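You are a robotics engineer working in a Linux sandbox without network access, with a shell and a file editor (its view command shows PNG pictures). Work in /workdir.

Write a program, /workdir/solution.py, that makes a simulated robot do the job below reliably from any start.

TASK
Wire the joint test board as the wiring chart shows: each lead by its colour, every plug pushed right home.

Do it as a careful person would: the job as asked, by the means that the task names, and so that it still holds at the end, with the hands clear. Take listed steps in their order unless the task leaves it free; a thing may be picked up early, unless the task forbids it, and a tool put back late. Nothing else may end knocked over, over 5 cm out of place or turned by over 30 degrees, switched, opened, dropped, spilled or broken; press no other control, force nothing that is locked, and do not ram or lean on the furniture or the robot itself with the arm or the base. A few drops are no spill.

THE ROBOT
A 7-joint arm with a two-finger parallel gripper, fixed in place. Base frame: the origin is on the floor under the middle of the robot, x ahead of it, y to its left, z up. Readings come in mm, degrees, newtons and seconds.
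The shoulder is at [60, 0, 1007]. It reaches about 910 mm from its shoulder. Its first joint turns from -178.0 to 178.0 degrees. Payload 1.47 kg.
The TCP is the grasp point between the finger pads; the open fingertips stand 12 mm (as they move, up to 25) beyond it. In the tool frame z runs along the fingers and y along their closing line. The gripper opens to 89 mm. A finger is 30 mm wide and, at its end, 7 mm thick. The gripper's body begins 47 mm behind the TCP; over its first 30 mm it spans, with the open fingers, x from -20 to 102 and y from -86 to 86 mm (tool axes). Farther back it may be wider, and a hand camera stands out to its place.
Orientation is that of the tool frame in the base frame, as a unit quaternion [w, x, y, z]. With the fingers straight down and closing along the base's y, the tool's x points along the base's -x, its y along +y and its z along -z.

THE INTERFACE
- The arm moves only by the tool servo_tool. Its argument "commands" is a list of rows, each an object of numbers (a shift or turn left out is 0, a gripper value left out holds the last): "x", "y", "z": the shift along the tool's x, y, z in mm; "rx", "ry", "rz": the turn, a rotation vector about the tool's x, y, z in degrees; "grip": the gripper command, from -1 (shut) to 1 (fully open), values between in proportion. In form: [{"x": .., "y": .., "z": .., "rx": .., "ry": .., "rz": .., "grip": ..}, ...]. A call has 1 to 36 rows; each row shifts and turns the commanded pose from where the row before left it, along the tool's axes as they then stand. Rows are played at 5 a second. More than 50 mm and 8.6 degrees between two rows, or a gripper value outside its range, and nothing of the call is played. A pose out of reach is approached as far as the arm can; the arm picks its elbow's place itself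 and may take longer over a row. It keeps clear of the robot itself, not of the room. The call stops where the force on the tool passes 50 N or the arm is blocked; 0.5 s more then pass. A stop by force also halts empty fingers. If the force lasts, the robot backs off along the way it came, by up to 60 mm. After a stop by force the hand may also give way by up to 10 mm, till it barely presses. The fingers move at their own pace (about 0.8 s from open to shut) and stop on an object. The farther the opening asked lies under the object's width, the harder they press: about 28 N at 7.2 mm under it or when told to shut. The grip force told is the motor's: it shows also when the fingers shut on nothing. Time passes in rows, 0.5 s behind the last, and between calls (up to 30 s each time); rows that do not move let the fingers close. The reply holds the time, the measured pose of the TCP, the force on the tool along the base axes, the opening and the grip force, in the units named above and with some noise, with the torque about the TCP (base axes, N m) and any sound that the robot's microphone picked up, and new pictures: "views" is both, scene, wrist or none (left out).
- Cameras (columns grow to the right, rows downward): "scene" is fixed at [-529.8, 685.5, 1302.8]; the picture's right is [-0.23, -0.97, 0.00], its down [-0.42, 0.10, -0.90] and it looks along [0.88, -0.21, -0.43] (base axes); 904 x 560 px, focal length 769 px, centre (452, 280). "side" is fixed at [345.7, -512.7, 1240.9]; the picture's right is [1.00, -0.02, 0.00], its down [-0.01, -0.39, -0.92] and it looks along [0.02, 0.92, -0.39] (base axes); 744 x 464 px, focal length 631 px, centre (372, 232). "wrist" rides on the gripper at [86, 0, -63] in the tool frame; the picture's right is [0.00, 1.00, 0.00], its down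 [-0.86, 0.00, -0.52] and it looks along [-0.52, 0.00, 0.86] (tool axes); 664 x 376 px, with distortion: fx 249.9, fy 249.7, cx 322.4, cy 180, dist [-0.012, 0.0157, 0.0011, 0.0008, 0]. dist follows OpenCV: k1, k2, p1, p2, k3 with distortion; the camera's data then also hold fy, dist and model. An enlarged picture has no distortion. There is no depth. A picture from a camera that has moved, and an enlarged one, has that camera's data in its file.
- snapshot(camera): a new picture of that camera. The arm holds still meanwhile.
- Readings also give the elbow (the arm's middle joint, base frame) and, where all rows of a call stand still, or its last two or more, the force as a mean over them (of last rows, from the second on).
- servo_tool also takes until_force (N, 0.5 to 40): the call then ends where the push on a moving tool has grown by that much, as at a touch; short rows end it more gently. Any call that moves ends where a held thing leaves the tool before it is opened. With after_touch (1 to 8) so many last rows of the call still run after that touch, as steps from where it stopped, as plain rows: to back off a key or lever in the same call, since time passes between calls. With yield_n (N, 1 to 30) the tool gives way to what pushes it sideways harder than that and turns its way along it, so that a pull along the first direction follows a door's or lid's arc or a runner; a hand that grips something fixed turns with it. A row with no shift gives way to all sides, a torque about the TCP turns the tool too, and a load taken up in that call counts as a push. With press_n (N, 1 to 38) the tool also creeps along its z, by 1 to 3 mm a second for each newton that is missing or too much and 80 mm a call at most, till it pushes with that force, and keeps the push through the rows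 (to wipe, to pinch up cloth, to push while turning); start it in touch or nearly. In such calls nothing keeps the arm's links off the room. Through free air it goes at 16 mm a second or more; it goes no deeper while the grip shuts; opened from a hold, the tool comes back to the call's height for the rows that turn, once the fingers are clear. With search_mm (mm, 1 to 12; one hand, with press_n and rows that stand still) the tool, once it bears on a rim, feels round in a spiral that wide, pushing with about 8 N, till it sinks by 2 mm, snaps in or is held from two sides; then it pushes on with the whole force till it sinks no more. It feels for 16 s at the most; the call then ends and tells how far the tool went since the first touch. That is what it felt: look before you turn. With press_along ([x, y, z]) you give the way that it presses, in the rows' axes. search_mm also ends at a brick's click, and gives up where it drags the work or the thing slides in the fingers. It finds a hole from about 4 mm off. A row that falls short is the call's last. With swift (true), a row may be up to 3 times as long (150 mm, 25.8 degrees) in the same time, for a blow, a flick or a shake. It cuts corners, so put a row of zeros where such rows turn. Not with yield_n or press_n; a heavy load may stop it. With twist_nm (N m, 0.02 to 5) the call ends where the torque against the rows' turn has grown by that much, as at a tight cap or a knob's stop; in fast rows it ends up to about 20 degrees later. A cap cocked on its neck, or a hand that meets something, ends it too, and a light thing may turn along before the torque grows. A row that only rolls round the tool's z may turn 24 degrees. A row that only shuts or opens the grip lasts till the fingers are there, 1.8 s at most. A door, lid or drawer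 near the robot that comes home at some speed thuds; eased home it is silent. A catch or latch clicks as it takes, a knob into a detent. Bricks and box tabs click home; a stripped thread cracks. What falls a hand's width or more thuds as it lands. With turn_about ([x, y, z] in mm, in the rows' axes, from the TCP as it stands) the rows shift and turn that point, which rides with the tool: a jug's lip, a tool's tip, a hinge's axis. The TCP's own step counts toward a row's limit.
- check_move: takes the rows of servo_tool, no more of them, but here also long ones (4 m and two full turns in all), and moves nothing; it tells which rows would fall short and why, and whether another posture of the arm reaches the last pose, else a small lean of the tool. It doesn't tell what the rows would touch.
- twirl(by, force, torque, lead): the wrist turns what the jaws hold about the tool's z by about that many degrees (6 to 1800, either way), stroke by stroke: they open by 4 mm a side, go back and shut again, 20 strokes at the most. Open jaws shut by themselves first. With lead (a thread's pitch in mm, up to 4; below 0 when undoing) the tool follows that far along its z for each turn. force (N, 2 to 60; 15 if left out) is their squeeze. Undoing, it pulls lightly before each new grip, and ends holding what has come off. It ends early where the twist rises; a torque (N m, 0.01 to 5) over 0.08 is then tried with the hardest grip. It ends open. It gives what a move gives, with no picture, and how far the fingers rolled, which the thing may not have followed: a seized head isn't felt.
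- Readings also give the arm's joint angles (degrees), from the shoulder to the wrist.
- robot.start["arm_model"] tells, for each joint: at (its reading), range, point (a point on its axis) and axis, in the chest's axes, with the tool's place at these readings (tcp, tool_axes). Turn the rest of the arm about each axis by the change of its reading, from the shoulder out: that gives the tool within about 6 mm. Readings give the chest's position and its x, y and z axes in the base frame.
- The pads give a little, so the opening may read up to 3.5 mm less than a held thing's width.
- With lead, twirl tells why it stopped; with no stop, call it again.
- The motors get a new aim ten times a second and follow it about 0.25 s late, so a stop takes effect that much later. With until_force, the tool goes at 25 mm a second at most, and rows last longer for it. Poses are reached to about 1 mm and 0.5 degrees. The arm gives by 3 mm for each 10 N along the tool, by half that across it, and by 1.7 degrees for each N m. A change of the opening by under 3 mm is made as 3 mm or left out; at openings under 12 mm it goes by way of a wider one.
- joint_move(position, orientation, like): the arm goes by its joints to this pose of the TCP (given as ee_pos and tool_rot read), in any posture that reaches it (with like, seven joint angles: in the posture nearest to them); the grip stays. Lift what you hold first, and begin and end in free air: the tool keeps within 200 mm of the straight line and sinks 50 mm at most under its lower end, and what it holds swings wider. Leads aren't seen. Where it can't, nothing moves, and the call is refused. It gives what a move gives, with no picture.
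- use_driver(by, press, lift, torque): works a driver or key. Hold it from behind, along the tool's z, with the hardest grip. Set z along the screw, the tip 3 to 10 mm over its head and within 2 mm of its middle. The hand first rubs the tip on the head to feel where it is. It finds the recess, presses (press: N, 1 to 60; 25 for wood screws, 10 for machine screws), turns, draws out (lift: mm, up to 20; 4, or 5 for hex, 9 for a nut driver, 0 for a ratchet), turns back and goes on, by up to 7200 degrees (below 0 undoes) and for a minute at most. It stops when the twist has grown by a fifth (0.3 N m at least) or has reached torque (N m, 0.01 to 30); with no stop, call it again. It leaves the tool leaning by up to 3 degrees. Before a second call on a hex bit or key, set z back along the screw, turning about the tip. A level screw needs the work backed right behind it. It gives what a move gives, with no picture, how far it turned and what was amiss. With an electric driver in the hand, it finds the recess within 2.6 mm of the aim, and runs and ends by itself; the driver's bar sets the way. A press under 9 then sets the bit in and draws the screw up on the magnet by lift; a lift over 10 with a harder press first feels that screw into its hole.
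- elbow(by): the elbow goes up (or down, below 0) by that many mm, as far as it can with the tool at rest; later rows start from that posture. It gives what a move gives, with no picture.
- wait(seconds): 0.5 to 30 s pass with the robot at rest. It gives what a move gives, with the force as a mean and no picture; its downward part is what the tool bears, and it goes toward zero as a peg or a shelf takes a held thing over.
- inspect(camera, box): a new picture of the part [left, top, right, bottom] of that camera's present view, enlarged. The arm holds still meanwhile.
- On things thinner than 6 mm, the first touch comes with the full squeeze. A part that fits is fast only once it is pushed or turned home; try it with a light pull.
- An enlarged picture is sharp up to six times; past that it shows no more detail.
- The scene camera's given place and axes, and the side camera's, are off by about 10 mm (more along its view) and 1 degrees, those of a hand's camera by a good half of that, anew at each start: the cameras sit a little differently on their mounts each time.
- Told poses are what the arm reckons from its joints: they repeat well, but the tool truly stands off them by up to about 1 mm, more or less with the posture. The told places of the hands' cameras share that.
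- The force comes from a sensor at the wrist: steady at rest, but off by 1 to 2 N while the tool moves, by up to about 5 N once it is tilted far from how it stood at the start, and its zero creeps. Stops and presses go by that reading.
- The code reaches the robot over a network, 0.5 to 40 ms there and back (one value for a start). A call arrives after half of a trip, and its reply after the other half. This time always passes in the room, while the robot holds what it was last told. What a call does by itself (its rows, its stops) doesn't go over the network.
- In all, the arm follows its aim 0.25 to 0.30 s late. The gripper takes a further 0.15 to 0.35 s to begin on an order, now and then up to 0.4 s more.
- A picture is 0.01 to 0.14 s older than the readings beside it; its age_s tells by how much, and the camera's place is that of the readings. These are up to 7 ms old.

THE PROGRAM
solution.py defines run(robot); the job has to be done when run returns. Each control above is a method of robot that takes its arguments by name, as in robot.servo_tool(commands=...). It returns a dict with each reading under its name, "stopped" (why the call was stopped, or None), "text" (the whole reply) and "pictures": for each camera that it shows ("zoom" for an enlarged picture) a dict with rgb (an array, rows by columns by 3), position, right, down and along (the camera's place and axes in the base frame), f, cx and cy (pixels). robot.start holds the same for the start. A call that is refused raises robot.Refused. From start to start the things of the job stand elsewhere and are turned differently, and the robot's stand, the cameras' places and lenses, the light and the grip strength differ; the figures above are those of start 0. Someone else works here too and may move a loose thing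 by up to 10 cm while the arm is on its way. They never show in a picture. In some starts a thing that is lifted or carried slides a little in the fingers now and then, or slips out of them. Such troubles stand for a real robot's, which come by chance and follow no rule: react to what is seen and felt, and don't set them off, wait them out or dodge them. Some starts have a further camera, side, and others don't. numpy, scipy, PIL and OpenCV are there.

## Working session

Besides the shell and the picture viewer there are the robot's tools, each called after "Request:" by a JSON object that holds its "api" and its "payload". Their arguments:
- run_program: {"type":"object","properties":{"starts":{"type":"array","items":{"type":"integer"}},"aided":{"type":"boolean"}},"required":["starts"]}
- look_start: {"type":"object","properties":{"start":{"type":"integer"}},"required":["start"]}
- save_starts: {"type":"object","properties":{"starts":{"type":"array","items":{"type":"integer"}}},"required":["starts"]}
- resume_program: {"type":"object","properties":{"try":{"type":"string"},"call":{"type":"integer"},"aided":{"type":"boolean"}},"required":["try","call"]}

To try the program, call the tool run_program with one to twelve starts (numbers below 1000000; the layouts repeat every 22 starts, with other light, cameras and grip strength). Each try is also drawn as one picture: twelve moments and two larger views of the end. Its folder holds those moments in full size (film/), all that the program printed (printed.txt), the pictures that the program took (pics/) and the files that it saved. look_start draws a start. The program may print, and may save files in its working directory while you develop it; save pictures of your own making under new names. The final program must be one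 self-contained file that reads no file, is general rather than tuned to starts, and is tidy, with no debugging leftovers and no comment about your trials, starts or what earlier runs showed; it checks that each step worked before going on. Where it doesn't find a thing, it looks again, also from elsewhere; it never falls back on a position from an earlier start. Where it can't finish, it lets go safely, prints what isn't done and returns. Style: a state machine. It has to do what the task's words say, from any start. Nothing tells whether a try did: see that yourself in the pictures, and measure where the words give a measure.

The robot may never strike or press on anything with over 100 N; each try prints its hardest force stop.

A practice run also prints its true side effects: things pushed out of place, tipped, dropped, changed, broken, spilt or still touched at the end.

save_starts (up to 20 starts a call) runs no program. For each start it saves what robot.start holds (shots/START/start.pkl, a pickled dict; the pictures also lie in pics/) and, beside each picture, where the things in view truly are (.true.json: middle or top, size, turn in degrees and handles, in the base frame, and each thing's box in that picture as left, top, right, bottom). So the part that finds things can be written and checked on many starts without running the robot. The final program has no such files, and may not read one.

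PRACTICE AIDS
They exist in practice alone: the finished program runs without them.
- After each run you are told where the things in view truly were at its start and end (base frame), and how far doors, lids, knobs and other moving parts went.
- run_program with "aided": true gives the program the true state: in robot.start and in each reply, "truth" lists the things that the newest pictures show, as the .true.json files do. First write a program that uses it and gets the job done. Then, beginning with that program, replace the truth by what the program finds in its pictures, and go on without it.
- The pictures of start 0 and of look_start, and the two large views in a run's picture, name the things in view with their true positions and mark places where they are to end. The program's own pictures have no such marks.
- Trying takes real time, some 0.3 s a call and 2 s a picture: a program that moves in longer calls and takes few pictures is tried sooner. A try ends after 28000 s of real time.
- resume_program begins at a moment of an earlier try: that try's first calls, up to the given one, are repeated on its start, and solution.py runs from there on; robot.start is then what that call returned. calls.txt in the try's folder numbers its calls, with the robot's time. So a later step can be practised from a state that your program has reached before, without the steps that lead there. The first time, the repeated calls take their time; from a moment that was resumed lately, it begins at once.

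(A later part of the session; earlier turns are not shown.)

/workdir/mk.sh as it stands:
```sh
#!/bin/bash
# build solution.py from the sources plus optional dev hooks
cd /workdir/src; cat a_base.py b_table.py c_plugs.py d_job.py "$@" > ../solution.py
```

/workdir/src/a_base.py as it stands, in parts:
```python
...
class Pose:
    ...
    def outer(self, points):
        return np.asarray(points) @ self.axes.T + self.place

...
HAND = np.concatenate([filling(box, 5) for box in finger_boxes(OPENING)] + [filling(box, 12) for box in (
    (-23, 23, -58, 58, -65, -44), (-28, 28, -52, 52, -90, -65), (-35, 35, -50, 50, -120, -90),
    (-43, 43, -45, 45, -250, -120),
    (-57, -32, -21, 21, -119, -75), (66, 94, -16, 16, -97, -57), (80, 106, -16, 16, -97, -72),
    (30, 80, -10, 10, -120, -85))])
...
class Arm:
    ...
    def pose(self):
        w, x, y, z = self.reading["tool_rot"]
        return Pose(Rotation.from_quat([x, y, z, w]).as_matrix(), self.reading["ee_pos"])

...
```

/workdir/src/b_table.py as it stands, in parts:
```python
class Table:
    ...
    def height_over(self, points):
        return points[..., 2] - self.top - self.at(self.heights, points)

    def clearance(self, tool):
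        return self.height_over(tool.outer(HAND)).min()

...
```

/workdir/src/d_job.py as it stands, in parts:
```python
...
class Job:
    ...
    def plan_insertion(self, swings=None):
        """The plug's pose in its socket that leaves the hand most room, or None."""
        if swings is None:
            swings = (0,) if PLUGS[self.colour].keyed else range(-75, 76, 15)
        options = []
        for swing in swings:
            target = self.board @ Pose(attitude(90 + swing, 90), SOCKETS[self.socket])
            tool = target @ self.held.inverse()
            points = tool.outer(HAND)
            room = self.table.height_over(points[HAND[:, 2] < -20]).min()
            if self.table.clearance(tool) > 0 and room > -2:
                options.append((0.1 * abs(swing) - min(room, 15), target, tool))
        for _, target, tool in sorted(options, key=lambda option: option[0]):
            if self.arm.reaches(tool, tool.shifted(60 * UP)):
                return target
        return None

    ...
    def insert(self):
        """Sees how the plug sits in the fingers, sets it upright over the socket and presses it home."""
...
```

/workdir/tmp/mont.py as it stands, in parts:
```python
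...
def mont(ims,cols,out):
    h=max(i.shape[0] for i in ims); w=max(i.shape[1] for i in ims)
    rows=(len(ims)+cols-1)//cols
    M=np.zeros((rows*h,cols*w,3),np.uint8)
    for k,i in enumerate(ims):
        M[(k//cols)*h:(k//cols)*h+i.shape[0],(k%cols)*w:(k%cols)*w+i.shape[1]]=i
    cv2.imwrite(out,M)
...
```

```bash
cd /workdir; python - <<'E'
s=open('src/d_job.py').read()
s=s.replace('''            points = tool.outer(HAND)
            room = self.table.height_over(points[HAND[:, 2] < -20]).min()
            if self.table.clearance(tool) > 0 and room > -2:
''','''            heights = self.table.height_over(tool.outer(HAND))
            room = heights[HAND[:, 2] < 0].min()
            if heights[HAND[:, 2] >= 0].min() > 0 and room > -4:
''')
open('src/d_job.py','w').write(s)
E
./mk.sh dev_log.py dev_truth.py; python tmp/t4.py | head -4
```

```text
3625 [ 87.2   0.2 -63.7]
232 514 -19 [0, 45, 0, 0, 0, 60, 0, 0] 0.09 [2, 2, 2, 2]
176 613 -40 [0, 45, 0, 0, 0, 60, 0, 0] 0.08 [2, 2, 2, 2]
346 564 -42 [0, 45, 0, 0, 0, 60, 0, 0] 0.08 [2, 2, 2, 2]
```

Request:
{"api": "run_program", "payload": {"starts": [0,2,12,21], "aided": true}}

```text
start 0: the program ran to its end; ended at 444 s after 318 calls; force stops 0; side effects: none; picture: runs/012_start0/film.png
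truly, at the start (base frame, mm): red lead middle [560.0, 231.0, 761.0]; red plug middle [474.0, 182.0, 765.0], turned -46.0 degrees; red plug middle [508.0, 147.0, 765.0], turned -46.0 degrees; grey lead middle [430.0, 367.0, 761.0]; grey plug middle [343.0, 316.0, 765.0], turned -46.0 degrees; grey plug middle [376.0, 282.0, 765.0], turned -46.0 degrees; yellow lead middle [495.0, 299.0, 761.0]; yellow plug middle [408.0, 248.0, 765.0], turned -46.0 degrees; yellow plug middle [441.0, 214.0, 765.0], turned -46.0 degrees; blue lead middle [625.0, 164.0, 761.0]; blue plug middle [538.0, 113.0, 765.0], turned -46.0 degrees; blue plug middle [571.0, 78.0, 765.0], turned -46.0 degrees; kitting board middle [505.0, 244.0, 754.0], turned -46.0 degrees
truly, at the end (base frame, mm): red lead middle [128.0, 560.0, 902.0]; red plug middle [115.0, 502.0, 807.0], turned -19.0 degrees; red plug middle [161.0, 592.0, 819.0], turned 27.0 degrees; grey lead middle [194.0, 540.0, 900.0]; grey plug middle [166.0, 484.0, 805.0], turned -20.0 degrees; grey plug middle [248.0, 561.0, 817.0], turned -19.0 degrees; yellow lead middle [344.0, 474.0, 806.0]; yellow plug middle [276.0, 445.0, 805.0], turned -19.0 degrees; yellow plug middle [368.0, 364.0, 768.0], turned -4.0 degrees; blue lead middle [285.0, 502.0, 856.0]; blue plug middle [319.0, 430.0, 805.0], turned -33.0 degrees; blue plug middle [336.0, 530.0, 805.0], turned 43.0 degrees; joint test board middle [232.0, 514.0, 777.0], turned -20.0 degrees; kitting board middle [505.0, 244.0, 754.0], turned -46.0 degrees; violet test lamp cord middle [650.0, 393.0, 756.0]; test lamp switch middle [585.0, 641.0, 779.0], turned to 7.0 degrees (shut -7.0, open 7.0)
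truly, parts that move: test lamp switch turns from -7 (shut) to 7 (open) degrees: 7 at the start, 7 to 7 on the way, 7 at the end
Not done: no yellow plug is home in CURRENT.
t 443.8 {'survey': 1, 'red': 2, 'grey': 3, 'blue': 2, 'yellow': 10}

start 2: the program ran to its end; ended at 134 s after 114 calls; force stops 0; side effects: none; picture: runs/012_start2/film.png
truly, at the start (base frame, mm): red lead middle [675.0, 293.0, 761.0]; red plug middle [591.0, 242.0, 765.0], turned -44.0 degrees; red plug middle [625.0, 208.0, 765.0], turned -44.0 degrees; grey lead middle [541.0, 425.0, 761.0]; grey plug middle [456.0, 372.0, 765.0], turned -44.0 degrees; grey plug middle [490.0, 338.0, 765.0], turned -44.0 degrees; yellow lead middle [608.0, 359.0, 761.0]; yellow plug middle [522.0, 306.0, 765.0], turned -44.0 degrees; yellow plug middle [557.0, 272.0, 765.0], turned -44.0 degrees; blue lead middle [743.0, 228.0, 761.0]; blue plug middle [657.0, 174.0, 765.0], turned -44.0 degrees; blue plug middle [691.0, 141.0, 765.0], turned -44.0 degrees; joint test board middle [346.0, 564.0, 777.0], turned -42.0 degrees; kitting board middle [620.0, 304.0, 754.0], turned -44.0 degrees
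truly, at the end (base frame, mm): red lead middle [675.0, 293.0, 761.0]; red plug middle [591.0, 242.0, 765.0], turned -44.0 degrees; red plug middle [625.0, 208.0, 765.0], turned -44.0 degrees; grey lead middle [541.0, 425.0, 761.0]; grey plug middle [456.0, 372.0, 765.0], turned -44.0 degrees; grey plug middle [490.0, 338.0, 765.0], turned -44.0 degrees; yellow lead middle [608.0, 359.0, 761.0]; yellow plug middle [522.0, 306.0, 765.0], turned -44.0 degrees; yellow plug middle [557.0, 272.0, 765.0], turned -44.0 degrees; blue lead middle [743.0, 228.0, 761.0]; blue plug middle [657.0, 174.0, 765.0], turned -44.0 degrees; blue plug middle [691.0, 141.0, 765.0], turned -44.0 degrees
Not done: no red plug is home in POWER.
Not done: no red plug is home in 24 V OUT.
Not done: no grey plug is home in DRIVE ENCODER.
Not done: no grey plug is home in JOINT ENCODER.
Not done: no blue plug is home in CH B.
Not done: no blue plug is home in FORCE.
Not done: no yellow plug is home in CH A.
Not done: no yellow plug is home in CURRENT.
t 133.6 {'survey': 7}

start 12: the program ran to its end; ended at 432 s after 315 calls; force stops 0; side effects: none; picture: runs/012_start12/film.png
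truly, at the start (base frame, mm): red lead middle [459.0, 278.0, 761.0]; red plug middle [375.0, 225.0, 765.0], turned -44.0 degrees; red plug middle [409.0, 192.0, 765.0], turned -44.0 degrees; grey lead middle [324.0, 408.0, 761.0]; grey plug middle [238.0, 355.0, 765.0], turned -44.0 degrees; grey plug middle [273.0, 321.0, 765.0], turned -44.0 degrees; yellow lead middle [391.0, 343.0, 761.0]; yellow plug middle [306.0, 289.0, 765.0], turned -44.0 degrees; yellow plug middle [340.0, 256.0, 765.0], turned -44.0 degrees; blue lead middle [527.0, 213.0, 761.0]; blue plug middle [441.0, 159.0, 765.0], turned -44.0 degrees; blue plug middle [476.0, 125.0, 765.0], turned -44.0 degrees; kitting board middle [404.0, 288.0, 754.0], turned -44.0 degrees; violet test lamp cord middle [544.0, 428.0, 756.0]; violet test lamp plug middle [672.0, 233.0, 825.0], turned -135.0 degrees; tracker power switch middle [598.0, 598.0, 800.0], turned to -7.0 degrees (shut -7.0, open 7.0)
truly, at the end (base frame, mm): red lead middle [82.0, 695.0, 901.0]; red plug middle [29.0, 666.0, 807.0], turned -70.0 degrees; red plug middle [127.0, 690.0, 819.0], turned -24.0 degrees; grey lead middle [106.0, 576.0, 819.0]; grey plug middle [49.0, 615.0, 805.0], turned -69.0 degrees; grey plug middle [21.0, 504.0, 762.0], turned -59.0 degrees; yellow lead middle [107.0, 542.0, 889.0]; yellow plug middle [93.0, 507.0, 805.0], turned -70.0 degrees; yellow plug middle [69.0, 565.0, 805.0], turned -70.0 degrees; blue lead middle [142.0, 532.0, 879.0]; blue plug middle [110.0, 465.0, 805.0], turned -68.0 degrees; blue plug middle [196.0, 518.0, 805.0], turned 82.0 degrees; joint test board middle [115.0, 586.0, 777.0], turned -68.0 degrees; kitting board middle [404.0, 288.0, 754.0], turned -44.0 degrees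; test lamp switch middle [479.0, 676.0, 779.0], turned to 7.0 degrees (shut -7.0, open 7.0); violet test lamp middle [475.0, 707.0, 792.0], turned -173.0 degrees
truly, parts that move: tracker power switch turns from -7 (shut) to 7 (open) degrees: -7 at the start, -7 to -7 on the way, -7 at the end; test lamp switch turns from -7 (shut) to 7 (open) degrees: 7 at the start, 7 to 7 on the way, 7 at the end
Not done: no grey plug is home in JOINT ENCODER.
t 432.2 {'survey': 1, 'red': 2, 'grey': 10, 'blue': 2, 'yellow': 2}

start 21: the program ran to its end; ended at 767 s after 488 calls; force stops 4, the hardest at 50 N; side effects: none; picture: runs/012_start21/film.png
truly, at the start (base frame, mm): red lead middle [511.0, 303.0, 761.0]; red plug middle [421.0, 263.0, 765.0], turned -52.0 degrees; red plug middle [451.0, 225.0, 765.0], turned -52.0 degrees; grey lead middle [395.0, 451.0, 761.0]; grey plug middle [304.0, 410.0, 765.0], turned -52.0 degrees; grey plug middle [333.0, 372.0, 765.0], turned -52.0 degrees; yellow lead middle [453.0, 377.0, 761.0]; yellow plug middle [361.0, 335.0, 765.0], turned -52.0 degrees; yellow plug middle [391.0, 298.0, 765.0], turned -52.0 degrees; blue lead middle [570.0, 229.0, 761.0]; blue plug middle [477.0, 188.0, 765.0], turned -52.0 degrees; blue plug middle [507.0, 150.0, 765.0], turned -52.0 degrees; kitting board middle [458.0, 321.0, 754.0], turned -52.0 degrees; joint test board middle [215.0, 662.0, 777.0], turned -55.0 degrees
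truly, at the end (base frame, mm): red lead middle [158.0, 763.0, 900.0]; red plug middle [113.0, 719.0, 807.0], turned -56.0 degrees; red plug middle [202.0, 766.0, 819.0], turned -11.0 degrees; grey lead middle [203.0, 715.0, 895.0]; grey plug middle [142.0, 676.0, 806.0], turned -56.0 degrees; grey plug middle [255.0, 690.0, 817.0], turned -54.0 degrees; yellow lead middle [224.0, 625.0, 808.0]; yellow plug middle [210.0, 579.0, 805.0], turned -55.0 degrees; yellow plug middle [174.0, 714.0, 803.0], turned 129.0 degrees; blue lead middle [360.0, 516.0, 769.0]; blue plug middle [296.0, 463.0, 760.0], turned 94.0 degrees; blue plug middle [339.0, 421.0, 765.0], turned -150.0 degrees; joint test board middle [214.0, 661.0, 777.0], turned -55.0 degrees; kitting board middle [460.0, 319.0, 754.0], turned -52.0 degrees; test lamp switch middle [550.0, 747.0, 779.0], turned to 7.0 degrees (shut -7.0, open 7.0); violet test lamp cord middle [615.0, 499.0, 756.0]
truly, parts that move: test lamp switch turns from -7 (shut) to 7 (open) degrees: 7 at the start, 7 to 7 on the way, 7 at the end
Not done: no blue plug is home in CH B.
Not done: no blue plug is home in FORCE.
Not done: no yellow plug is home in CURRENT.
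t 766.6 {'survey': 1, 'red': 2, 'grey': 4, 'blue': 10, 'yellow': 10}
```

```bash
cd /workdir; grep -v '^    \|cpu' runs/012_start0/dbg.txt | cut -c1-150 | head -90; head -30 runs/012_start2/dbg.txt | cut -c1-220
```

```text
## survey None None 0.0
board [232.3 515.6 748.8] -19.19 err [ 2.9 -4.2 -2.7] [-0.6 -0.1 -0.5]
## map_table None None 13.9
## choose None None 17.6
## find red POWER 17.6
plug [ 332.1 -247.2   16.2] az 63 lean 0 roll 0 theta 24 [-16.    0.   30.2]
## pick red POWER 24.3
plug [ 332.1 -247.2   17.2] az 63 lean 0 roll 0 theta 24 [-16.    0.   30.2]
## carry red POWER 31.6
held [-16.7   0.   30.6] -> [-15.9   0.   31.5] dtheta -3.0
spot [  26. -150.    0.] swing 0
## insert red POWER 44.5
## choose red POWER 55.9
## find red 24 V OUT 55.9
plug [   7.6 -118.5    9.7] az 112 lean 47 roll 13 theta 24 [-15.3   0.   31.6]
## pick red 24 V OUT 64.3
plug [   7.6 -118.5    9.7] az 112 lean 47 roll 13 theta 24 [-15.3   0.   31.6]
## carry red 24 V OUT 70.8
held [-15.    0.   32.3] -> [-13.8  -0.   33. ] dtheta -1.6
spot [   7.6 -118.5    9.7] swing 45
## insert red 24 V OUT 75.3
## choose red 24 V OUT 85.3
## find grey DRIVE ENCODER 85.3
plug [ 165.2 -161.9   16.2] az 63 lean 0 roll 0 theta 24 [-16.   -0.   30.2]
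## pick grey DRIVE ENCODER 90.7
plug [ 165.2 -161.9   17.2] az 63 lean 0 roll 0 theta 24 [-16.   -0.   30.2]
## carry grey DRIVE ENCODER 98.0
held [-16.3   0.   30.6] -> [-17.1   0.   30.9] dtheta -4.2
spot [  76. -154.    0.] swing 0
## insert grey DRIVE ENCODER 108.8
## choose grey DRIVE ENCODER 120.5
## find grey JOINT ENCODER 120.5
plug [  58.3 -120.3   12.9] az 108 lean 42 roll 15 theta 24 [-16.    0.   30.2]
## pick grey JOINT ENCODER 127.7
## choose grey JOINT ENCODER 138.1
## find grey JOINT ENCODER 138.1
plug [  55.9 -119.8   12.7] az 100 lean 43 roll 7 theta 24 [-16.   -0.   30.2]
## pick grey JOINT ENCODER 142.3
plug [  55.9 -119.8   12.7] az 100 lean 43 roll 7 theta 24 [-16.   -0.   30.2]
## carry grey JOINT ENCODER 148.6
held [-15.6   0.   30.6] -> [-15.8   0.   30.5] dtheta -1.7
spot [  55.9 -119.8   12.7] swing 0
## insert grey JOINT ENCODER 152.9
## choose grey JOINT ENCODER 163.3
## find blue CH B 163.3
plug [ 416.3 -289.1   16.2] az 63 lean 0 roll 0 theta 24 [-16.    0.   30.2]
## pick blue CH B 168.7
plug [ 416.3 -289.1   17.2] az 63 lean 0 roll 0 theta 24 [-16.    0.   30.2]
## carry blue CH B 175.9
held [-16.4   0.   31. ] -> [-17.5  -0.   31. ] dtheta -8.6
spot [272. -50.   0.] swing -15
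## insert blue CH B 187.3
## choose blue CH B 218.6
## find blue FORCE 218.6
plug [282.3 -53.5  15.9] az 140 lean 13 roll 0 theta 24 [-16.6   0.   28.9]
## pick blue FORCE 224.3
plug [282.3 -53.5  15.9] az 140 lean 13 roll 0 theta 24 [-16.6   0.   28.9]
## carry blue FORCE 232.4
held [-16.8   0.   28.9] -> [-16.7  -0.   29.3] dtheta -2.1
spot [282.3 -53.5  15.9] swing 60
## insert blue FORCE 236.6
## choose blue FORCE 247.9
## find yellow CH A 247.9
plug [ 249.2 -204.3   16.2] az 63 lean 0 roll 0 theta 24 [-16.    0.   30.2]
## pick yellow CH A 253.8
plug [ 249.2 -204.3   17.2] az 63 lean 0 roll 0 theta 24 [-16.    0.   30.2]
## carry yellow CH A 260.9
held [-15.5   0.   30.3] -> [-16.4   0.   30.8] dtheta -3.2
spot [ 200. -142.    0.] swing 0
## insert yellow CH A 271.8
## choose yellow CH A 285.1
## find yellow CURRENT 285.1
plug [ 186.6 -102.    17.8] az 138 lean 8 roll 0 theta 24 [-16.6  -0.   28.9]
## pick yellow CURRENT 289.6
## choose yellow CURRENT 295.2
## find yellow CURRENT 295.2
plug [ 186.6 -102.    17.8] az 138 lean 8 roll 0 theta 24 [-16.6  -0.   28.9]
## pick yellow CURRENT 302.4
## choose yellow CURRENT 314.7
## find yellow CURRENT 314.7
plug [ 180.4 -108.8   19.2] az 103 lean 0 roll 0 theta 21 [-16.2   0.   30.2]
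## pick yellow CURRENT 321.7
## choose yellow CURRENT 333.7
## find yellow CURRENT 333.7
plug [ 180.6 -108.7   19.2] az 104 lean 0 roll 0 theta 21 [-17.3   0.   27.4]
## pick yellow CURRENT 338.6
## choose yellow CURRENT 350.5
## find yellow CURRENT 350.5
plug [ 180.7 -108.7   19.2] az 105 lean 0 roll 0 theta 21 [-17.3   0.   27.4]
## pick yellow CURRENT 356.9
## survey None None 0.0
    jump 3.4 True [259.4, 486.0, 1052.9] az68 J [63, -11, 5, 125, 1, 38, -1] F [0.1, 0.1, -0.2] w 88.8 [] 
    grip 5.2 None [259.4, 485.9, 1052.8] az68 J [63, -11, 5, 125, 1, 38, -1] F [0.3, 0.0, -0.2] w 0.0 [] 
    look 0 None
    jump 6.3 True [287.7, 396.2, 1053.5] az60 J [58, -24, 2, 137, 1, 39, -1] F [-0.7, 0.4, 0.2] w 0.0 [] 
    grip 7.1 None [288.2, 396.4, 1053.0] az60 J [58, -24, 2, 137, 1, 39, 0] F [-0.1, 0.1, -0.1] w 0.0 [] 
    look 1 None
    jump 9.8 True [510.3, 80.6, 1053.0] az10 J [10, -24, 0, 137, 0, 39, 0] F [-0.2, -0.2, 1.0] w 0.0 [] 
    grip 11.3 None [510.1, 79.8, 1053.1] az10 J [10, -24, 0, 137, 0, 39, 0] F [-0.3, -0.6, 1.1] w 0.0 [] 
    look 2 None
    jump 14.1 True [-97.4, 429.7, 1053.3] az110 J [107, -24, 2, 137, 2, 40, -1] F [0.3, 0.5, -0.7] w 0.0 [] 
    grip 14.9 None [-97.1, 429.9, 1053.3] az110 J [107, -24, 2, 136, 2, 40, -1] F [0.2, 0.6, -1.1] w 0.0 [] 
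    look 3 None
    jump 18.6 True [410.1, -294.6, 1053.3] az-40 J [-39, -24, -1, 137, 0, 39, 0] F [-0.6, -0.7, 1.2] w 0.0 [] 
    grip 19.4 None [410.4, -294.1, 1053.3] az-40 J [-39, -24, -1, 137, 0, 39, 0] F [-0.7, -1.2, 1.1] w 0.0 [] 
    look 4 None
    jump 21.2 True [59.1, -457.9, 1053.3] az-90 J [-88, -24, -2, 137, -1, 39, 1] F [-0.2, -1.0, 0.2] w 0.0 [] 
    grip 22.0 None [59.9, -457.7, 1052.4] az270 J [-88, -24, -2, 137, -1, 39, 1] F [-0.2, -0.5, 0.4] w 0.0 [] 
    look 5 None
  cpu 0.9
## survey None None 22.0
    jump 26.1 True [258.6, 486.6, 1053.0] az68 J [64, -10, 3, 125, 1, 38, 0] F [0.3, -0.2, -0.2] w 0.0 [] 
    grip 26.8 None [259.8, 486.2, 1053.0] az68 J [64, -10, 3, 125, 1, 38, -1] F [-0.1, 0.2, -0.2] w 0.0 [] 
    look 6 None
    jump 28.1 True [288.8, 396.3, 1053.4] az60 J [60, -24, 0, 137, 0, 39, 0] F [-0.2, 0.1, -0.3] w 0.0 [] 
    grip 28.9 None [288.8, 396.3, 1053.2] az60 J [60, -24, 0, 137, 0, 39, 0] F [-0.2, 0.2, -0.1] w 0.0 [] 
    look 7 None
    jump 31.5 True [510.1, 80.3, 1053.2] az10 J [10, -24, 0, 137, 0, 39, 0] F [-0.1, -0.6, 0.6] w 0.0 [] 
    grip 33.1 None [510.8, 79.3, 1052.7] az10 J [10, -24, 0, 137, 0, 39, 0] F [-0.1, -0.5, 0.7] w 0.0 [] 
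    look 8 None
```

View /workdir/runs/012_start0/film.png

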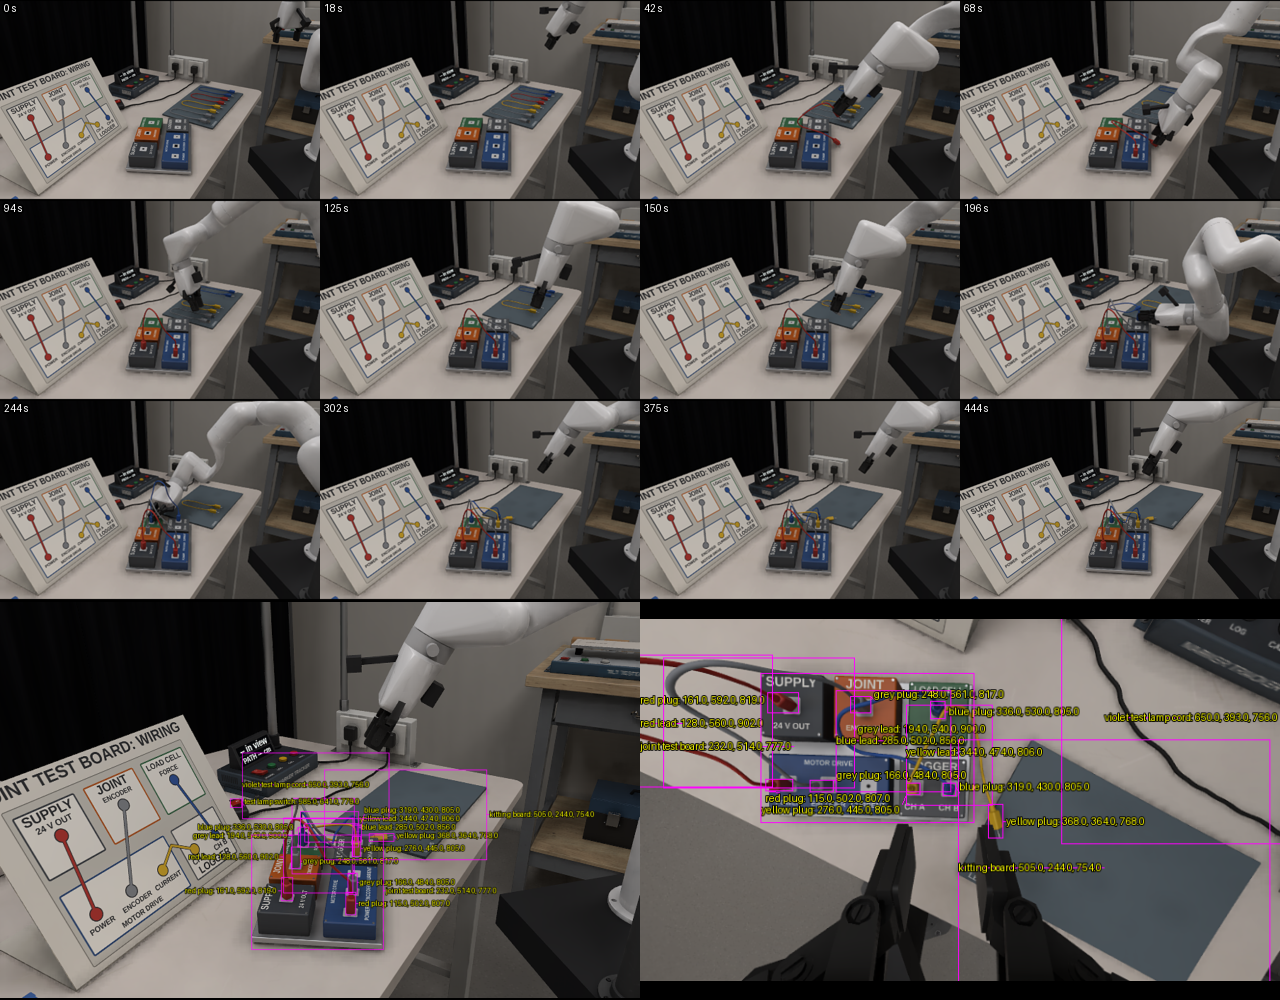

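```bash
cd /workdir; cat > tmp/vw.py <<'E'
import pickle,cv2,sys,glob,numpy as np
sys.path.insert(0,'/workdir/tmp'); from mont import mont
def load(run):
    L=[]
    with open(glob.glob('/workdir/runs/%s/views.pkl'%run)[0],'rb') as f:
        while True:
            try: L.append(pickle.load(f))
            except EOFError: break
    return L
if __name__=='__main__':
    cols=int(sys.argv[1]); W=int(sys.argv[2]); ims=[]
    for a in sys.argv[3:]:
        run,sel=a.split(':'); L=load(run)
        idx=[i for i,d in enumerate(L) if d['state']==sel] if sel.isalpha() else eval('['+sel+']')
        for i in idx:
            d=L[i]; im=cv2.imdecode(d['png'],1)[...,::-1]; im=cv2.resize(im,(W,W*376//664),interpolation=cv2.INTER_AREA).copy()
            cv2.putText(im,'%s %d %s %s'%(run[-8:],i,d['state'],d['colour']),(3,12),0,0.45,(0,255,255),1); ims.append(im)
    mont(ims,cols,'/workdir/tmp/m1.png')
E
sh() { awk -v a="$2" -v b="$3" '/^## /{t=$NF} t>=a&&t<b' runs/$1/dbg.txt | grep -v cpu | cut -c1-${4:-250}; }; sh 012_start0 127 138; sh 012_start0 187 218 330; sh 012_start0 289 314; grep -c . runs/012_start2/dbg.txt; python tmp/vw.py 4 480 012_start2:0,1 012_start0:0,1,2,3,4,5
```

```text
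## pick grey JOINT ENCODER 127.7
    move 129.6 True [224.2, 377.2, 839.3] az75 J [58, -6, 7, 154, -47, 13, 31] F [-0.3, 0.3, 0.2] w 32.0 [] [([167.0, 483.0, 805.0], -20.0, 2), ([248.0, 391.0, 769.0], -1.0, 48)]
    look 23 130
    move 131.5 True [235.1, 384.0, 809.8] az75 J [55, 2, 6, 151, -62, 10, 44] F [-0.5, 0.5, 0.0] w 32.0 [] [([167.0, 483.0, 805.0], -20.0, 2), ([248.0, 391.0, 769.0], -1.0, 48)]
    move 132.8 True [239.8, 390.1, 795.8] az76 J [55, 6, 5, 148, -71, 10, 51] F [-0.8, -1.2, 0.1] w 32.0 [] [([167.0, 483.0, 805.0], -20.0, 2), ([248.0, 391.0, 769.0], -1.0, 48)]
    grip 134.1 None [240.6, 390.1, 796.3] az75 J [55, 6, 5, 148, -71, 10, 51] F [0.2, -0.7, 2.3] w 17.7 [] [([167.0, 483.0, 805.0], -20.0, 2), ([247.0, 392.0, 769.0], -10.0, 48)]
    grip 135.5 None [240.3, 390.0, 795.0] az76 J [55, 6, 5, 147, -71, 10, 52] F [-1.1, -0.6, -0.5] w 32.0 [] [([167.0, 483.0, 805.0], -20.0, 2), ([247.0, 392.0, 769.0], -9.0, 47)]
    move 136.8 True [225.5, 377.7, 844.0] az76 J [58, -7, 8, 155, -44, 14, 28] F [-0.3, 0.4, -0.1] w 32.0 [] [([167.0, 483.0, 805.0], -20.0, 2), ([247.0, 392.0, 769.0], -9.0, 47)]
    move 138.1 True [226.0, 378.4, 970.1] az76 J [79, -28, -14, 151, -4, 31, -8] F [-0.5, 0.2, 0.2] w 32.0 [] [([167.0, 483.0, 805.0], -20.0, 2), ([247.0, 392.0, 769.0], -9.0, 47)]
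## insert blue CH B 187.3
    move 188.6 True [303.8, 412.0, 846.8] az56 J [79, 44, -16, 153, 8, -88, 13] F [-0.7, 1.2, -1.0] w 14.0 [] [([318.0, 433.0, 832.0], -34.0, 0), ([481.0, 382.0, 770.0], 43.0, 75)]
    look 33 64
    move 189.6 True [303.3, 411.7, 834.9] az56 J [78, 47, -15, 152, 9, -90, 14] F [-0.8, 1.1, -0.7] w 14.0 [] [([317.0, 433.0, 821.0], -34.0, 0), ([479.0, 381.0, 769.0], 38.0, 75)]
    press_down 195.9 False [305.4, 407.3, 820.7] az57 J [94, 60, -30, 148, 13, -96, 32] F [-0.8, 2.2, 0.1] w 14.0 ['the tool went since the first touch: [2.1, -4.2, -11.8]', 'stopped in row 4: it sank and bears again, or is held from two sides; the commanded pose is now the measured o'] [([319.0, 429.0, 808.0], -33.0, 3), ([475.
    move 197.1 True [304.2, 407.2, 836.0] az57 J [99, 60, -35, 151, 13, -94, 36] F [-1.1, 1.1, -1.0] w 14.0 [] [([319.0, 429.0, 823.0], -33.0, 4), ([477.0, 379.0, 769.0], 32.0, 67)]
    move 197.8 True [304.0, 411.7, 846.1] az56 J [102, 52, -38, 154, 9, -86, 33] F [-1.1, 1.1, -1.2] w 14.0 [] [([318.0, 432.0, 832.0], -34.0, 1), ([477.0, 379.0, 769.0], 32.0, 67)]
    look 34 64
    move 198.8 True [303.6, 412.0, 835.0] az56 J [101, 55, -37, 152, 11, -88, 34] F [-0.8, 1.2, -0.7] w 14.0 [] [([318.0, 433.0, 821.0], -34.0, 0), ([477.0, 380.0, 768.0], 32.0, 70)]
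    press_down 204.6 False [304.0, 407.2, 821.3] az56 J [98, 62, -32, 149, 16, -94, 35] F [-0.5, 1.5, 0.4] w 14.0 ['the tool went since the first touch: [0.5, -4.5, -11.3]', 'stopped in row 4: it sank and bears again, or is held from two sides; the commanded pose is now the measured o'] [([319.0, 429.0, 809.0], -34.0, 4), ([475.
    move 205.7 True [303.9, 406.9, 836.2] az56 J [98, 59, -34, 151, 15, -93, 34] F [-1.1, 0.9, -1.2] w 14.0 [] [([319.0, 429.0, 822.0], -34.0, 3), ([477.0, 379.0, 769.0], 32.0, 68)]
    move 206.5 True [303.3, 411.7, 846.2] az56 J [100, 52, -37, 154, 10, -86, 32] F [-1.1, 1.1, -1.0] w 14.0 [] [([317.0, 433.0, 830.0], -34.0, 2), ([477.0, 379.0, 769.0], 32.0, 67)]
    look 35 64
    move 207.4 True [304.2, 411.7, 836.0] az56 J [99, 54, -36, 153, 10, -87, 32] F [-0.6, 1.1, -1.0] w 14.0 [] [([318.0, 433.0, 820.0], -34.0, 2), ([477.0, 380.0, 768.0], 32.0, 73)]
    press_down 213.9 True [304.9, 407.6, 819.1] az56 J [96, 60, -32, 149, 14, -94, 33] F [-1.1, 0.9, 0.0] w 14.0 ['the tool went since the first touch: [1.1, -4.1, -15.1]', 'heard: snap', 'stopped in row 4: it sank and bears again, or is held from two sides; the commanded pose is now the measured o'] [([319.0, 429.0, 805.0], -33
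    grip 215.0 None [304.9, 407.6, 819.1] az56 J [96, 60, -32, 149, 14, -94, 33] F [-0.9, 1.0, -0.7] w 32.0 [] [([319.0, 429.0, 805.0], -33.0, 1), ([476.0, 381.0, 767.0], 31.0, 77)]
    move 216.4 True [280.7, 371.0, 836.6] az56 J [114, 69, -45, 159, 19, -95, 54] F [-0.9, 1.0, -0.7] w 32.0 [] [([319.0, 429.0, 805.0], -33.0, 1), ([476.0, 381.0, 767.0], 31.0, 77)]
    move 218.6 True [281.1, 370.1, 968.7] az56 J [140, 28, -103, 120, -134, -49, 140] F [-0.4, 0.3, -0.1] w 32.0 [] [([319.0, 429.0, 805.0], -33.0, 1), ([476.0, 381.0, 767.0], 31.0, 77)]
## pick yellow CURRENT 289.6
    move 292.2 False [370.1, 306.8, 937.4] az90 J [175, -64, -84, 98, 117, -90, -176] F [0.0, 0.3, -0.2] w 32.0 ['out of reach, approached as far as the arm can: row 10 (row 10: joint 1, 7 at its end (1 is at the shoulder); '] [([276.0, 444.0, 805.0]
    grip 292.9 None [370.1, 306.8, 937.4] az90 J [175, -64, -84, 98, 117, -90, -176] F [0.0, 0.2, -0.1] w 32.0 [] [([276.0, 444.0, 805.0], -18.0, 1), ([370.0, 367.0, 768.0], 29.0, 82)]
    move 294.1 False [368.8, 303.7, 963.6] az90 J [175, -63, -81, 96, 117, -93, -176] F [0.0, 0.1, 0.0] w 32.0 ['out of reach, approached as far as the arm can: row 3 (row 3: joint 1, 6, 7 at its end (1 is at the shoulder);'] [([276.0, 444.0, 805.0],
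    move 295.2 True [368.6, 304.1, 969.0] az90 J [156, -70, -68, 113, 115, -76, -174] F [0.2, 0.4, 0.0] w 32.0 [] [([276.0, 444.0, 805.0], -18.0, 1), ([370.0, 367.0, 768.0], 29.0, 82)]
## choose yellow CURRENT 295.2
## find yellow CURRENT 295.2
    jump 299.9 True [233.8, 364.2, 969.9] az49 J [65, -30, 2, 154, -15, 30, 30] F [-0.2, 0.8, 0.0] w 32.0 [] [([276.0, 444.0, 805.0], -18.0, 1), ([370.0, 367.0, 768.0], 29.0, 82)]
    look 48 280
    move 301.6 True [398.1, 217.4, 969.2] az49 J [60, -35, -31, 155, -16, 30, -7] F [-0.5, 0.7, -0.2] w 32.0 [] [([276.0, 444.0, 805.0], -18.0, 1), ([370.0, 367.0, 768.0], 29.0, 82)]
    look 49 280
plug [ 186.6 -102.    17.8] az 138 lean 8 roll 0 theta 24 [-16.6  -0.   28.9]
## pick yellow CURRENT 302.4
    move 306.4 True [356.6, 390.2, 837.9] az119 J [88, 22, -32, 115, -4, 54, -60] F [-0.1, 0.1, 0.2] w 32.0 [] [([276.0, 444.0, 805.0], -18.0, 1), ([370.0, 367.0, 768.0], 29.0, 82)]
    look 50 130
    move 308.1 True [361.5, 384.0, 807.3] az119 J [88, 25, -33, 116, -1, 50, -62] F [0.2, 0.3, 0.2] w 32.0 [] [([276.0, 444.0, 805.0], -18.0, 1), ([367.0, 367.0, 768.0], -4.0, 90)]
    move 310.2 False [363.1, 379.7, 793.8] az119 J [87, 27, -32, 117, -1, 47, -62] F [-0.7, -0.3, 2.0] w 32.0 ['stopped in row 4: the force on the tool changed by as much as was asked; the commanded pose now lies on the ro'] [([276.0, 445.0, 805.0], 
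    grip 310.9 None [363.2, 379.7, 793.9] az119 J [87, 26, -32, 117, -1, 47, -62] F [-0.5, -0.2, 1.4] w 32.0 [] [([276.0, 445.0, 805.0], -19.0, 1), ([363.0, 366.0, 765.0], -10.0, 90)]
    move 312.4 True [356.4, 390.1, 844.4] az119 J [88, 21, -32, 114, -4, 55, -60] F [0.1, -0.2, -0.2] w 32.0 [] [([276.0, 445.0, 805.0], -19.0, 1), ([368.0, 364.0, 768.0], -6.0, 90)]
    move 314.7 True [356.5, 390.1, 968.4] az119 J [75, -1, -32, 121, 29, 56, -91] F [-0.4, 0.5, -0.1] w 32.0 [] [([276.0, 445.0, 805.0], -19.0, 1), ([368.0, 364.0, 768.0], -6.0, 90)]
124
```

View /workdir/tmp/m1.png

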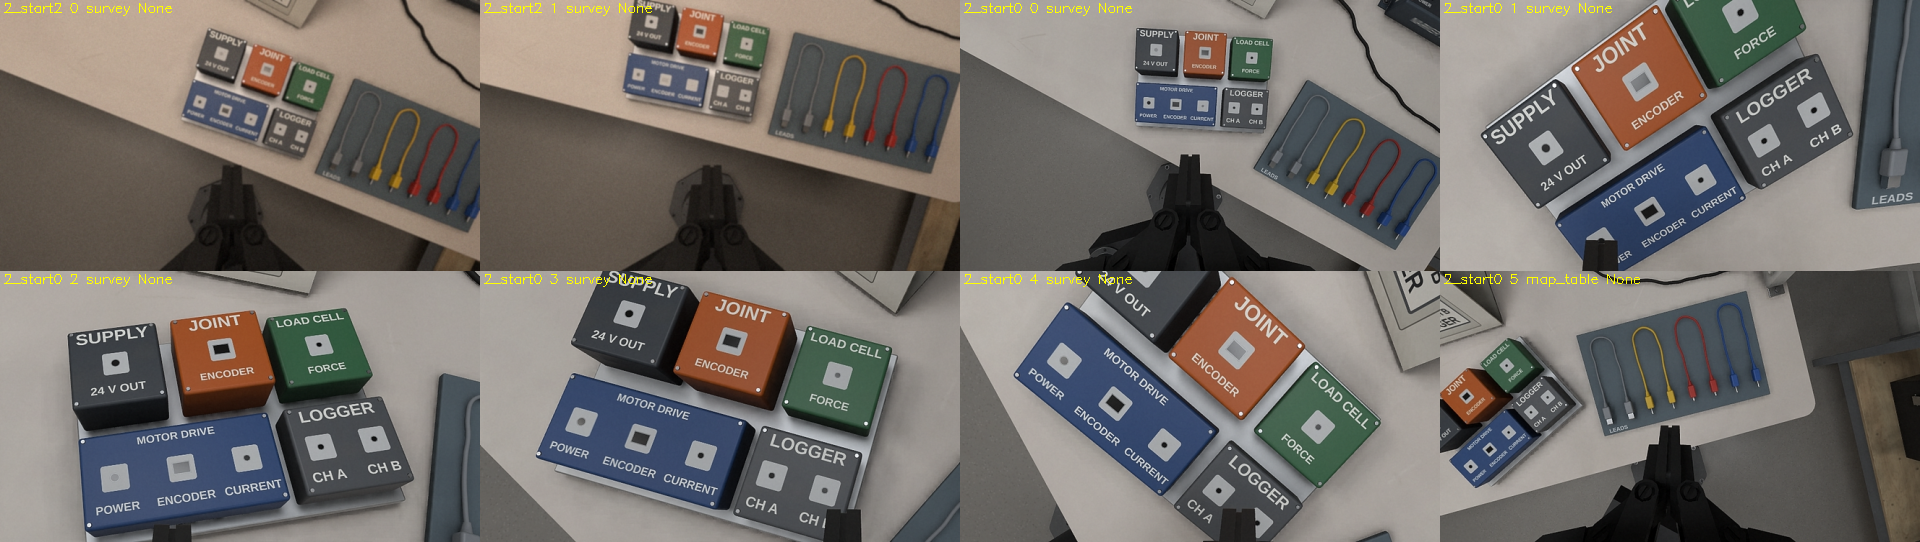

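```bash
cd /workdir; cat > tmp/sh.sh <<'E'
#!/bin/bash
# sh.sh RUN T0 T1 WIDTH
awk -v a="$2" -v b="$3" '/^## /{t=$NF} t>=a&&t<b' /workdir/runs/$1/dbg.txt | grep -v 'cpu\|## choose' | sed -E 's/\.0([],])/\1/g; s/, /,/g; s/the commanded pose.{0,45}//; s/the tool went since the first touch/went/; s/stopped in row/stop/; s/it sank and bears again,or is held from two sides/sank/; s/the force on the tool changed by as much as was asked/touch/; s/out of reach,approached as far as the arm can/OOR/; s/^    //' | cut -c1-${4:-200}
E
chmod +x tmp/sh.sh; tmp/sh.sh 012_start0 218 290 110 | grep -v look | grep 'jump\|##\|move' | cut -c1-90 | head -50; tmp/sh.sh 012_start0 321 333; echo; grep -v '^    \|cpu\|choose' runs/012_start12/dbg.txt | cut -c1-130 | sed -n '14,30p'
```

```text
## find blue FORCE 218.6
jump 221.8 True [332.2,400,952.1] az42 J [55,-11,2,142,-17,23,28] F [-0.3,0.6,-0.2] w 32.0
move 223.4 True [482,237.8,951.7] az42 J [55,-12,-27,142,5,22,-19] F [-0.5,0.7,-0.5] w 32.
## pick blue FORCE 224.3
move 228.0 True [466.4,399.6,840.4] az121 J [68,31,-23,99,1,55,-74] F [0.2,0,0.8] w 32.0 [
move 229.8 True [468.6,393.6,807.4] az121 J [66,34,-22,101,2,51,-75] F [0.2,0,0.3] w 32.0 
move 231.1 True [470.1,391.2,789.8] az121 J [66,35,-22,101,2,48,-75] F [-0.1,-0.1,0.5] w 3
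## carry blue FORCE 232.4
move 234.3 True [470.4,390.4,899.2] az121 J [47,21,-12,103,29,58,-101] F [-0.2,0.4,-0.1] w
move 236.6 True [348.5,516.8,895.9] az131 J [38,32,4,102,71,72,-132] F [-0.9,0.5,-0.4] w 1
## insert blue FORCE 236.6
move 238.5 True [348.6,515.6,846.6] az131 J [36,39,5,101,73,72,-137] F [-1.1,0.6,-0.4] w 1
move 240.3 True [348.8,515.9,838.2] az131 J [36,40,5,100,73,72,-138] F [-1.1,0.6,-0.2] w 1
move 246.1 True [379,483.7,843.2] az133 J [31,42,4,98,69,78,-139] F [-1.2,0.7,-0.3] w 32.0
move 247.9 True [379.1,483.1,969.1] az132 J [51,19,-4,96,29,66,-97] F [-0.3,0.3,0.2] w 32.
## find yellow CH A 247.9
jump 251.2 True [372.9,298.2,951.6] az29 J [43,-21,2,151,-17,24,30] F [-0.1,0.5,-0.2] w 32
move 252.9 True [479.3,106.4,951.4] az29 J [42,-25,-31,152,-10,23,-11] F [-0.2,0.6,0] w 32
## pick yellow CH A 253.8
move 256.6 True [434.2,273.2,832.8] az44 J [56,28,-21,102,6,75,-12] F [0,-0.5,0.7] w 32.0 
move 258.3 True [425,264.9,802.6] az44 J [56,29,-20,107,7,70,-13] F [-0.4,-0.7,-0.1] w 32.
move 259.6 True [419.6,258.8,787.2] az44 J [55,29,-20,109,7,67,-12] F [-0.2,-0.3,0.2] w 32
## carry yellow CH A 260.9
move 264.9 True [354.1,259.9,1088.6] az70 J [64,-26,-20,122,-4,73,-24] F [-0.4,0.2,-0.3] w
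move 270.3 True [310.4,359.4,938.9] az71 J [78,-22,-26,157,9,10,-28] F [-0.6,0.8,-0.4] w 1
move 271.8 True [268.7,426.7,894.4] az71 J [174,-43,-111,162,6,-63,-44] F [-0.6,0.9,-0.4] 
## insert yellow CH A 271.8
move 272.9 True [267.4,426.6,848] az71 J [176,-68,-116,158,-2,-73,-64] F [-1,1.1,-0.8] w 1
move 273.9 True [267.6,425.8,837.1] az71 J [175,-71,-118,158,-4,-74,-65] F [-1,1.2,-0.6] w
move 282.3 True [255,380.4,839.4] az71 J [166,-78,-121,166,-14,-76,-74] F [-0.9,1.2,-0.9] 
move 285.1 True [255.3,380.9,968.6] az71 J [163,-36,-74,121,128,-53,-141] F [-0.5,0.7,-0.2
## find yellow CURRENT 285.1
move 287.2 True [232.8,330.1,952.6] az45 J [141,-22,-53,136,128,-48,-105] F [-0.2,0.8,-0.3
jump 287.2 True [232.8,330.1,952.6] az45 J [141,-22,-53,136,128,-48,-105] F [-0.2,0.8,-0.3
move 288.8 True [389.6,175.2,951.3] az45 J [118,-53,-60,138,116,-58,-136] F [-0.3,0.7,-0.4
## pick yellow CURRENT 289.6
move 292.2 False [370.1,306.8,937.4] az90 J [175,-64,-84,98,117,-90,-176] F [0,0.3,-0.2] w
move 294.1 False [368.8,303.7,963.6] az90 J [175,-63,-81,96,117,-93,-176] F [0,0.1,0] w 32
move 295.2 True [368.6,304.1,969] az90 J [156,-70,-68,113,115,-76,-174] F [0.2,0.4,0] w 32
## pick yellow CURRENT 321.7
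move 325.1 True [371.6,398.3,836.6] az84 J [78,32,-26,97,3,71,-32] F [0.3,0,0.3] w 32.0 [] [([276,445,805],-19,1),([368,364,768],-6,90)]
look 53 130
move 326.8 True [370,385.8,807.4] az84 J [78,33,-27,102,4,67,-33] F [0.1,-0.4,0.2] w 32.0 [] [([276,445,805],-19,1),([368,364,768],-6,90)]
move 328.2 True [370.3,378.6,790.5] az84 J [78,34,-26,104,4,64,-33] F [0.1,-0.4,0.1] w 32.0 [] [([276,445,805],-19,1),([368,364,768],-6,90)]
grip 329.5 None [370.3,378.6,790.6] az84 J [78,34,-26,104,4,64,-33] F [0.1,-0.4,0.3] w 20.0 [] [([276,445,805],-19,1),([369,364,768],-7,90)]
grip 330.6 None [370.3,378.6,790.6] az84 J [78,34,-26,104,4,64,-33] F [0.1,-0.4,0.2] w 31.5 [] [([276,445,805],-19,1),([368,364,768],-5,90)]
move 332.0 True [371.3,394.8,840.4] az84 J [78,31,-26,98,2,71,-32] F [-0.4,-0.5,-0.1] w 31.5 [] [([276,445,805],-19,1),([368,364,768],-5,90)]
move 333.7 True [372.3,394.7,969] az84 J [74,-6,-27,130,20,37,-51] F [-0.5,0.9,0] w 31.5 [] [([276,445,805],-19,1),([368,364,768],-5,90)]

## pick red 24 V OUT 76.4
plug [  33.4 -130.8    7.5] az 119 lean 45 roll 0 theta 24 [-16.6   0.   28.9]
## carry red 24 V OUT 84.6
held [-17.4   0.   29.3] -> [-17.7   0.   28.9] dtheta -1.8
spot [  33.4 -130.8    7.5] swing 45
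## insert red 24 V OUT 89.3
## find grey DRIVE ENCODER 100.4
plug [265.2  17.5  15. ] az 114 lean 0 roll 0 theta 24 [-15.3   0.   31.6]
## pick grey DRIVE ENCODER 105.1
plug [265.2  17.5  15.7] az 114 lean 0 roll 0 theta 24 [-15.3   0.   31.6]
## carry grey DRIVE ENCODER 112.5
spot [ -82. -212.    0.] swing 0
## dropped grey DRIVE ENCODER 114.6
## find grey DRIVE ENCODER 117.4
plug [276.1   8.6  15. ] az 126 lean 0 roll 0 theta 24 [-15.3   0.   31.6]
## pick grey DRIVE ENCODER 123.2
plug [276.1   8.6  15.7] az 126 lean 0 roll 0 theta 24 [-15.3   0.   31.6]
```

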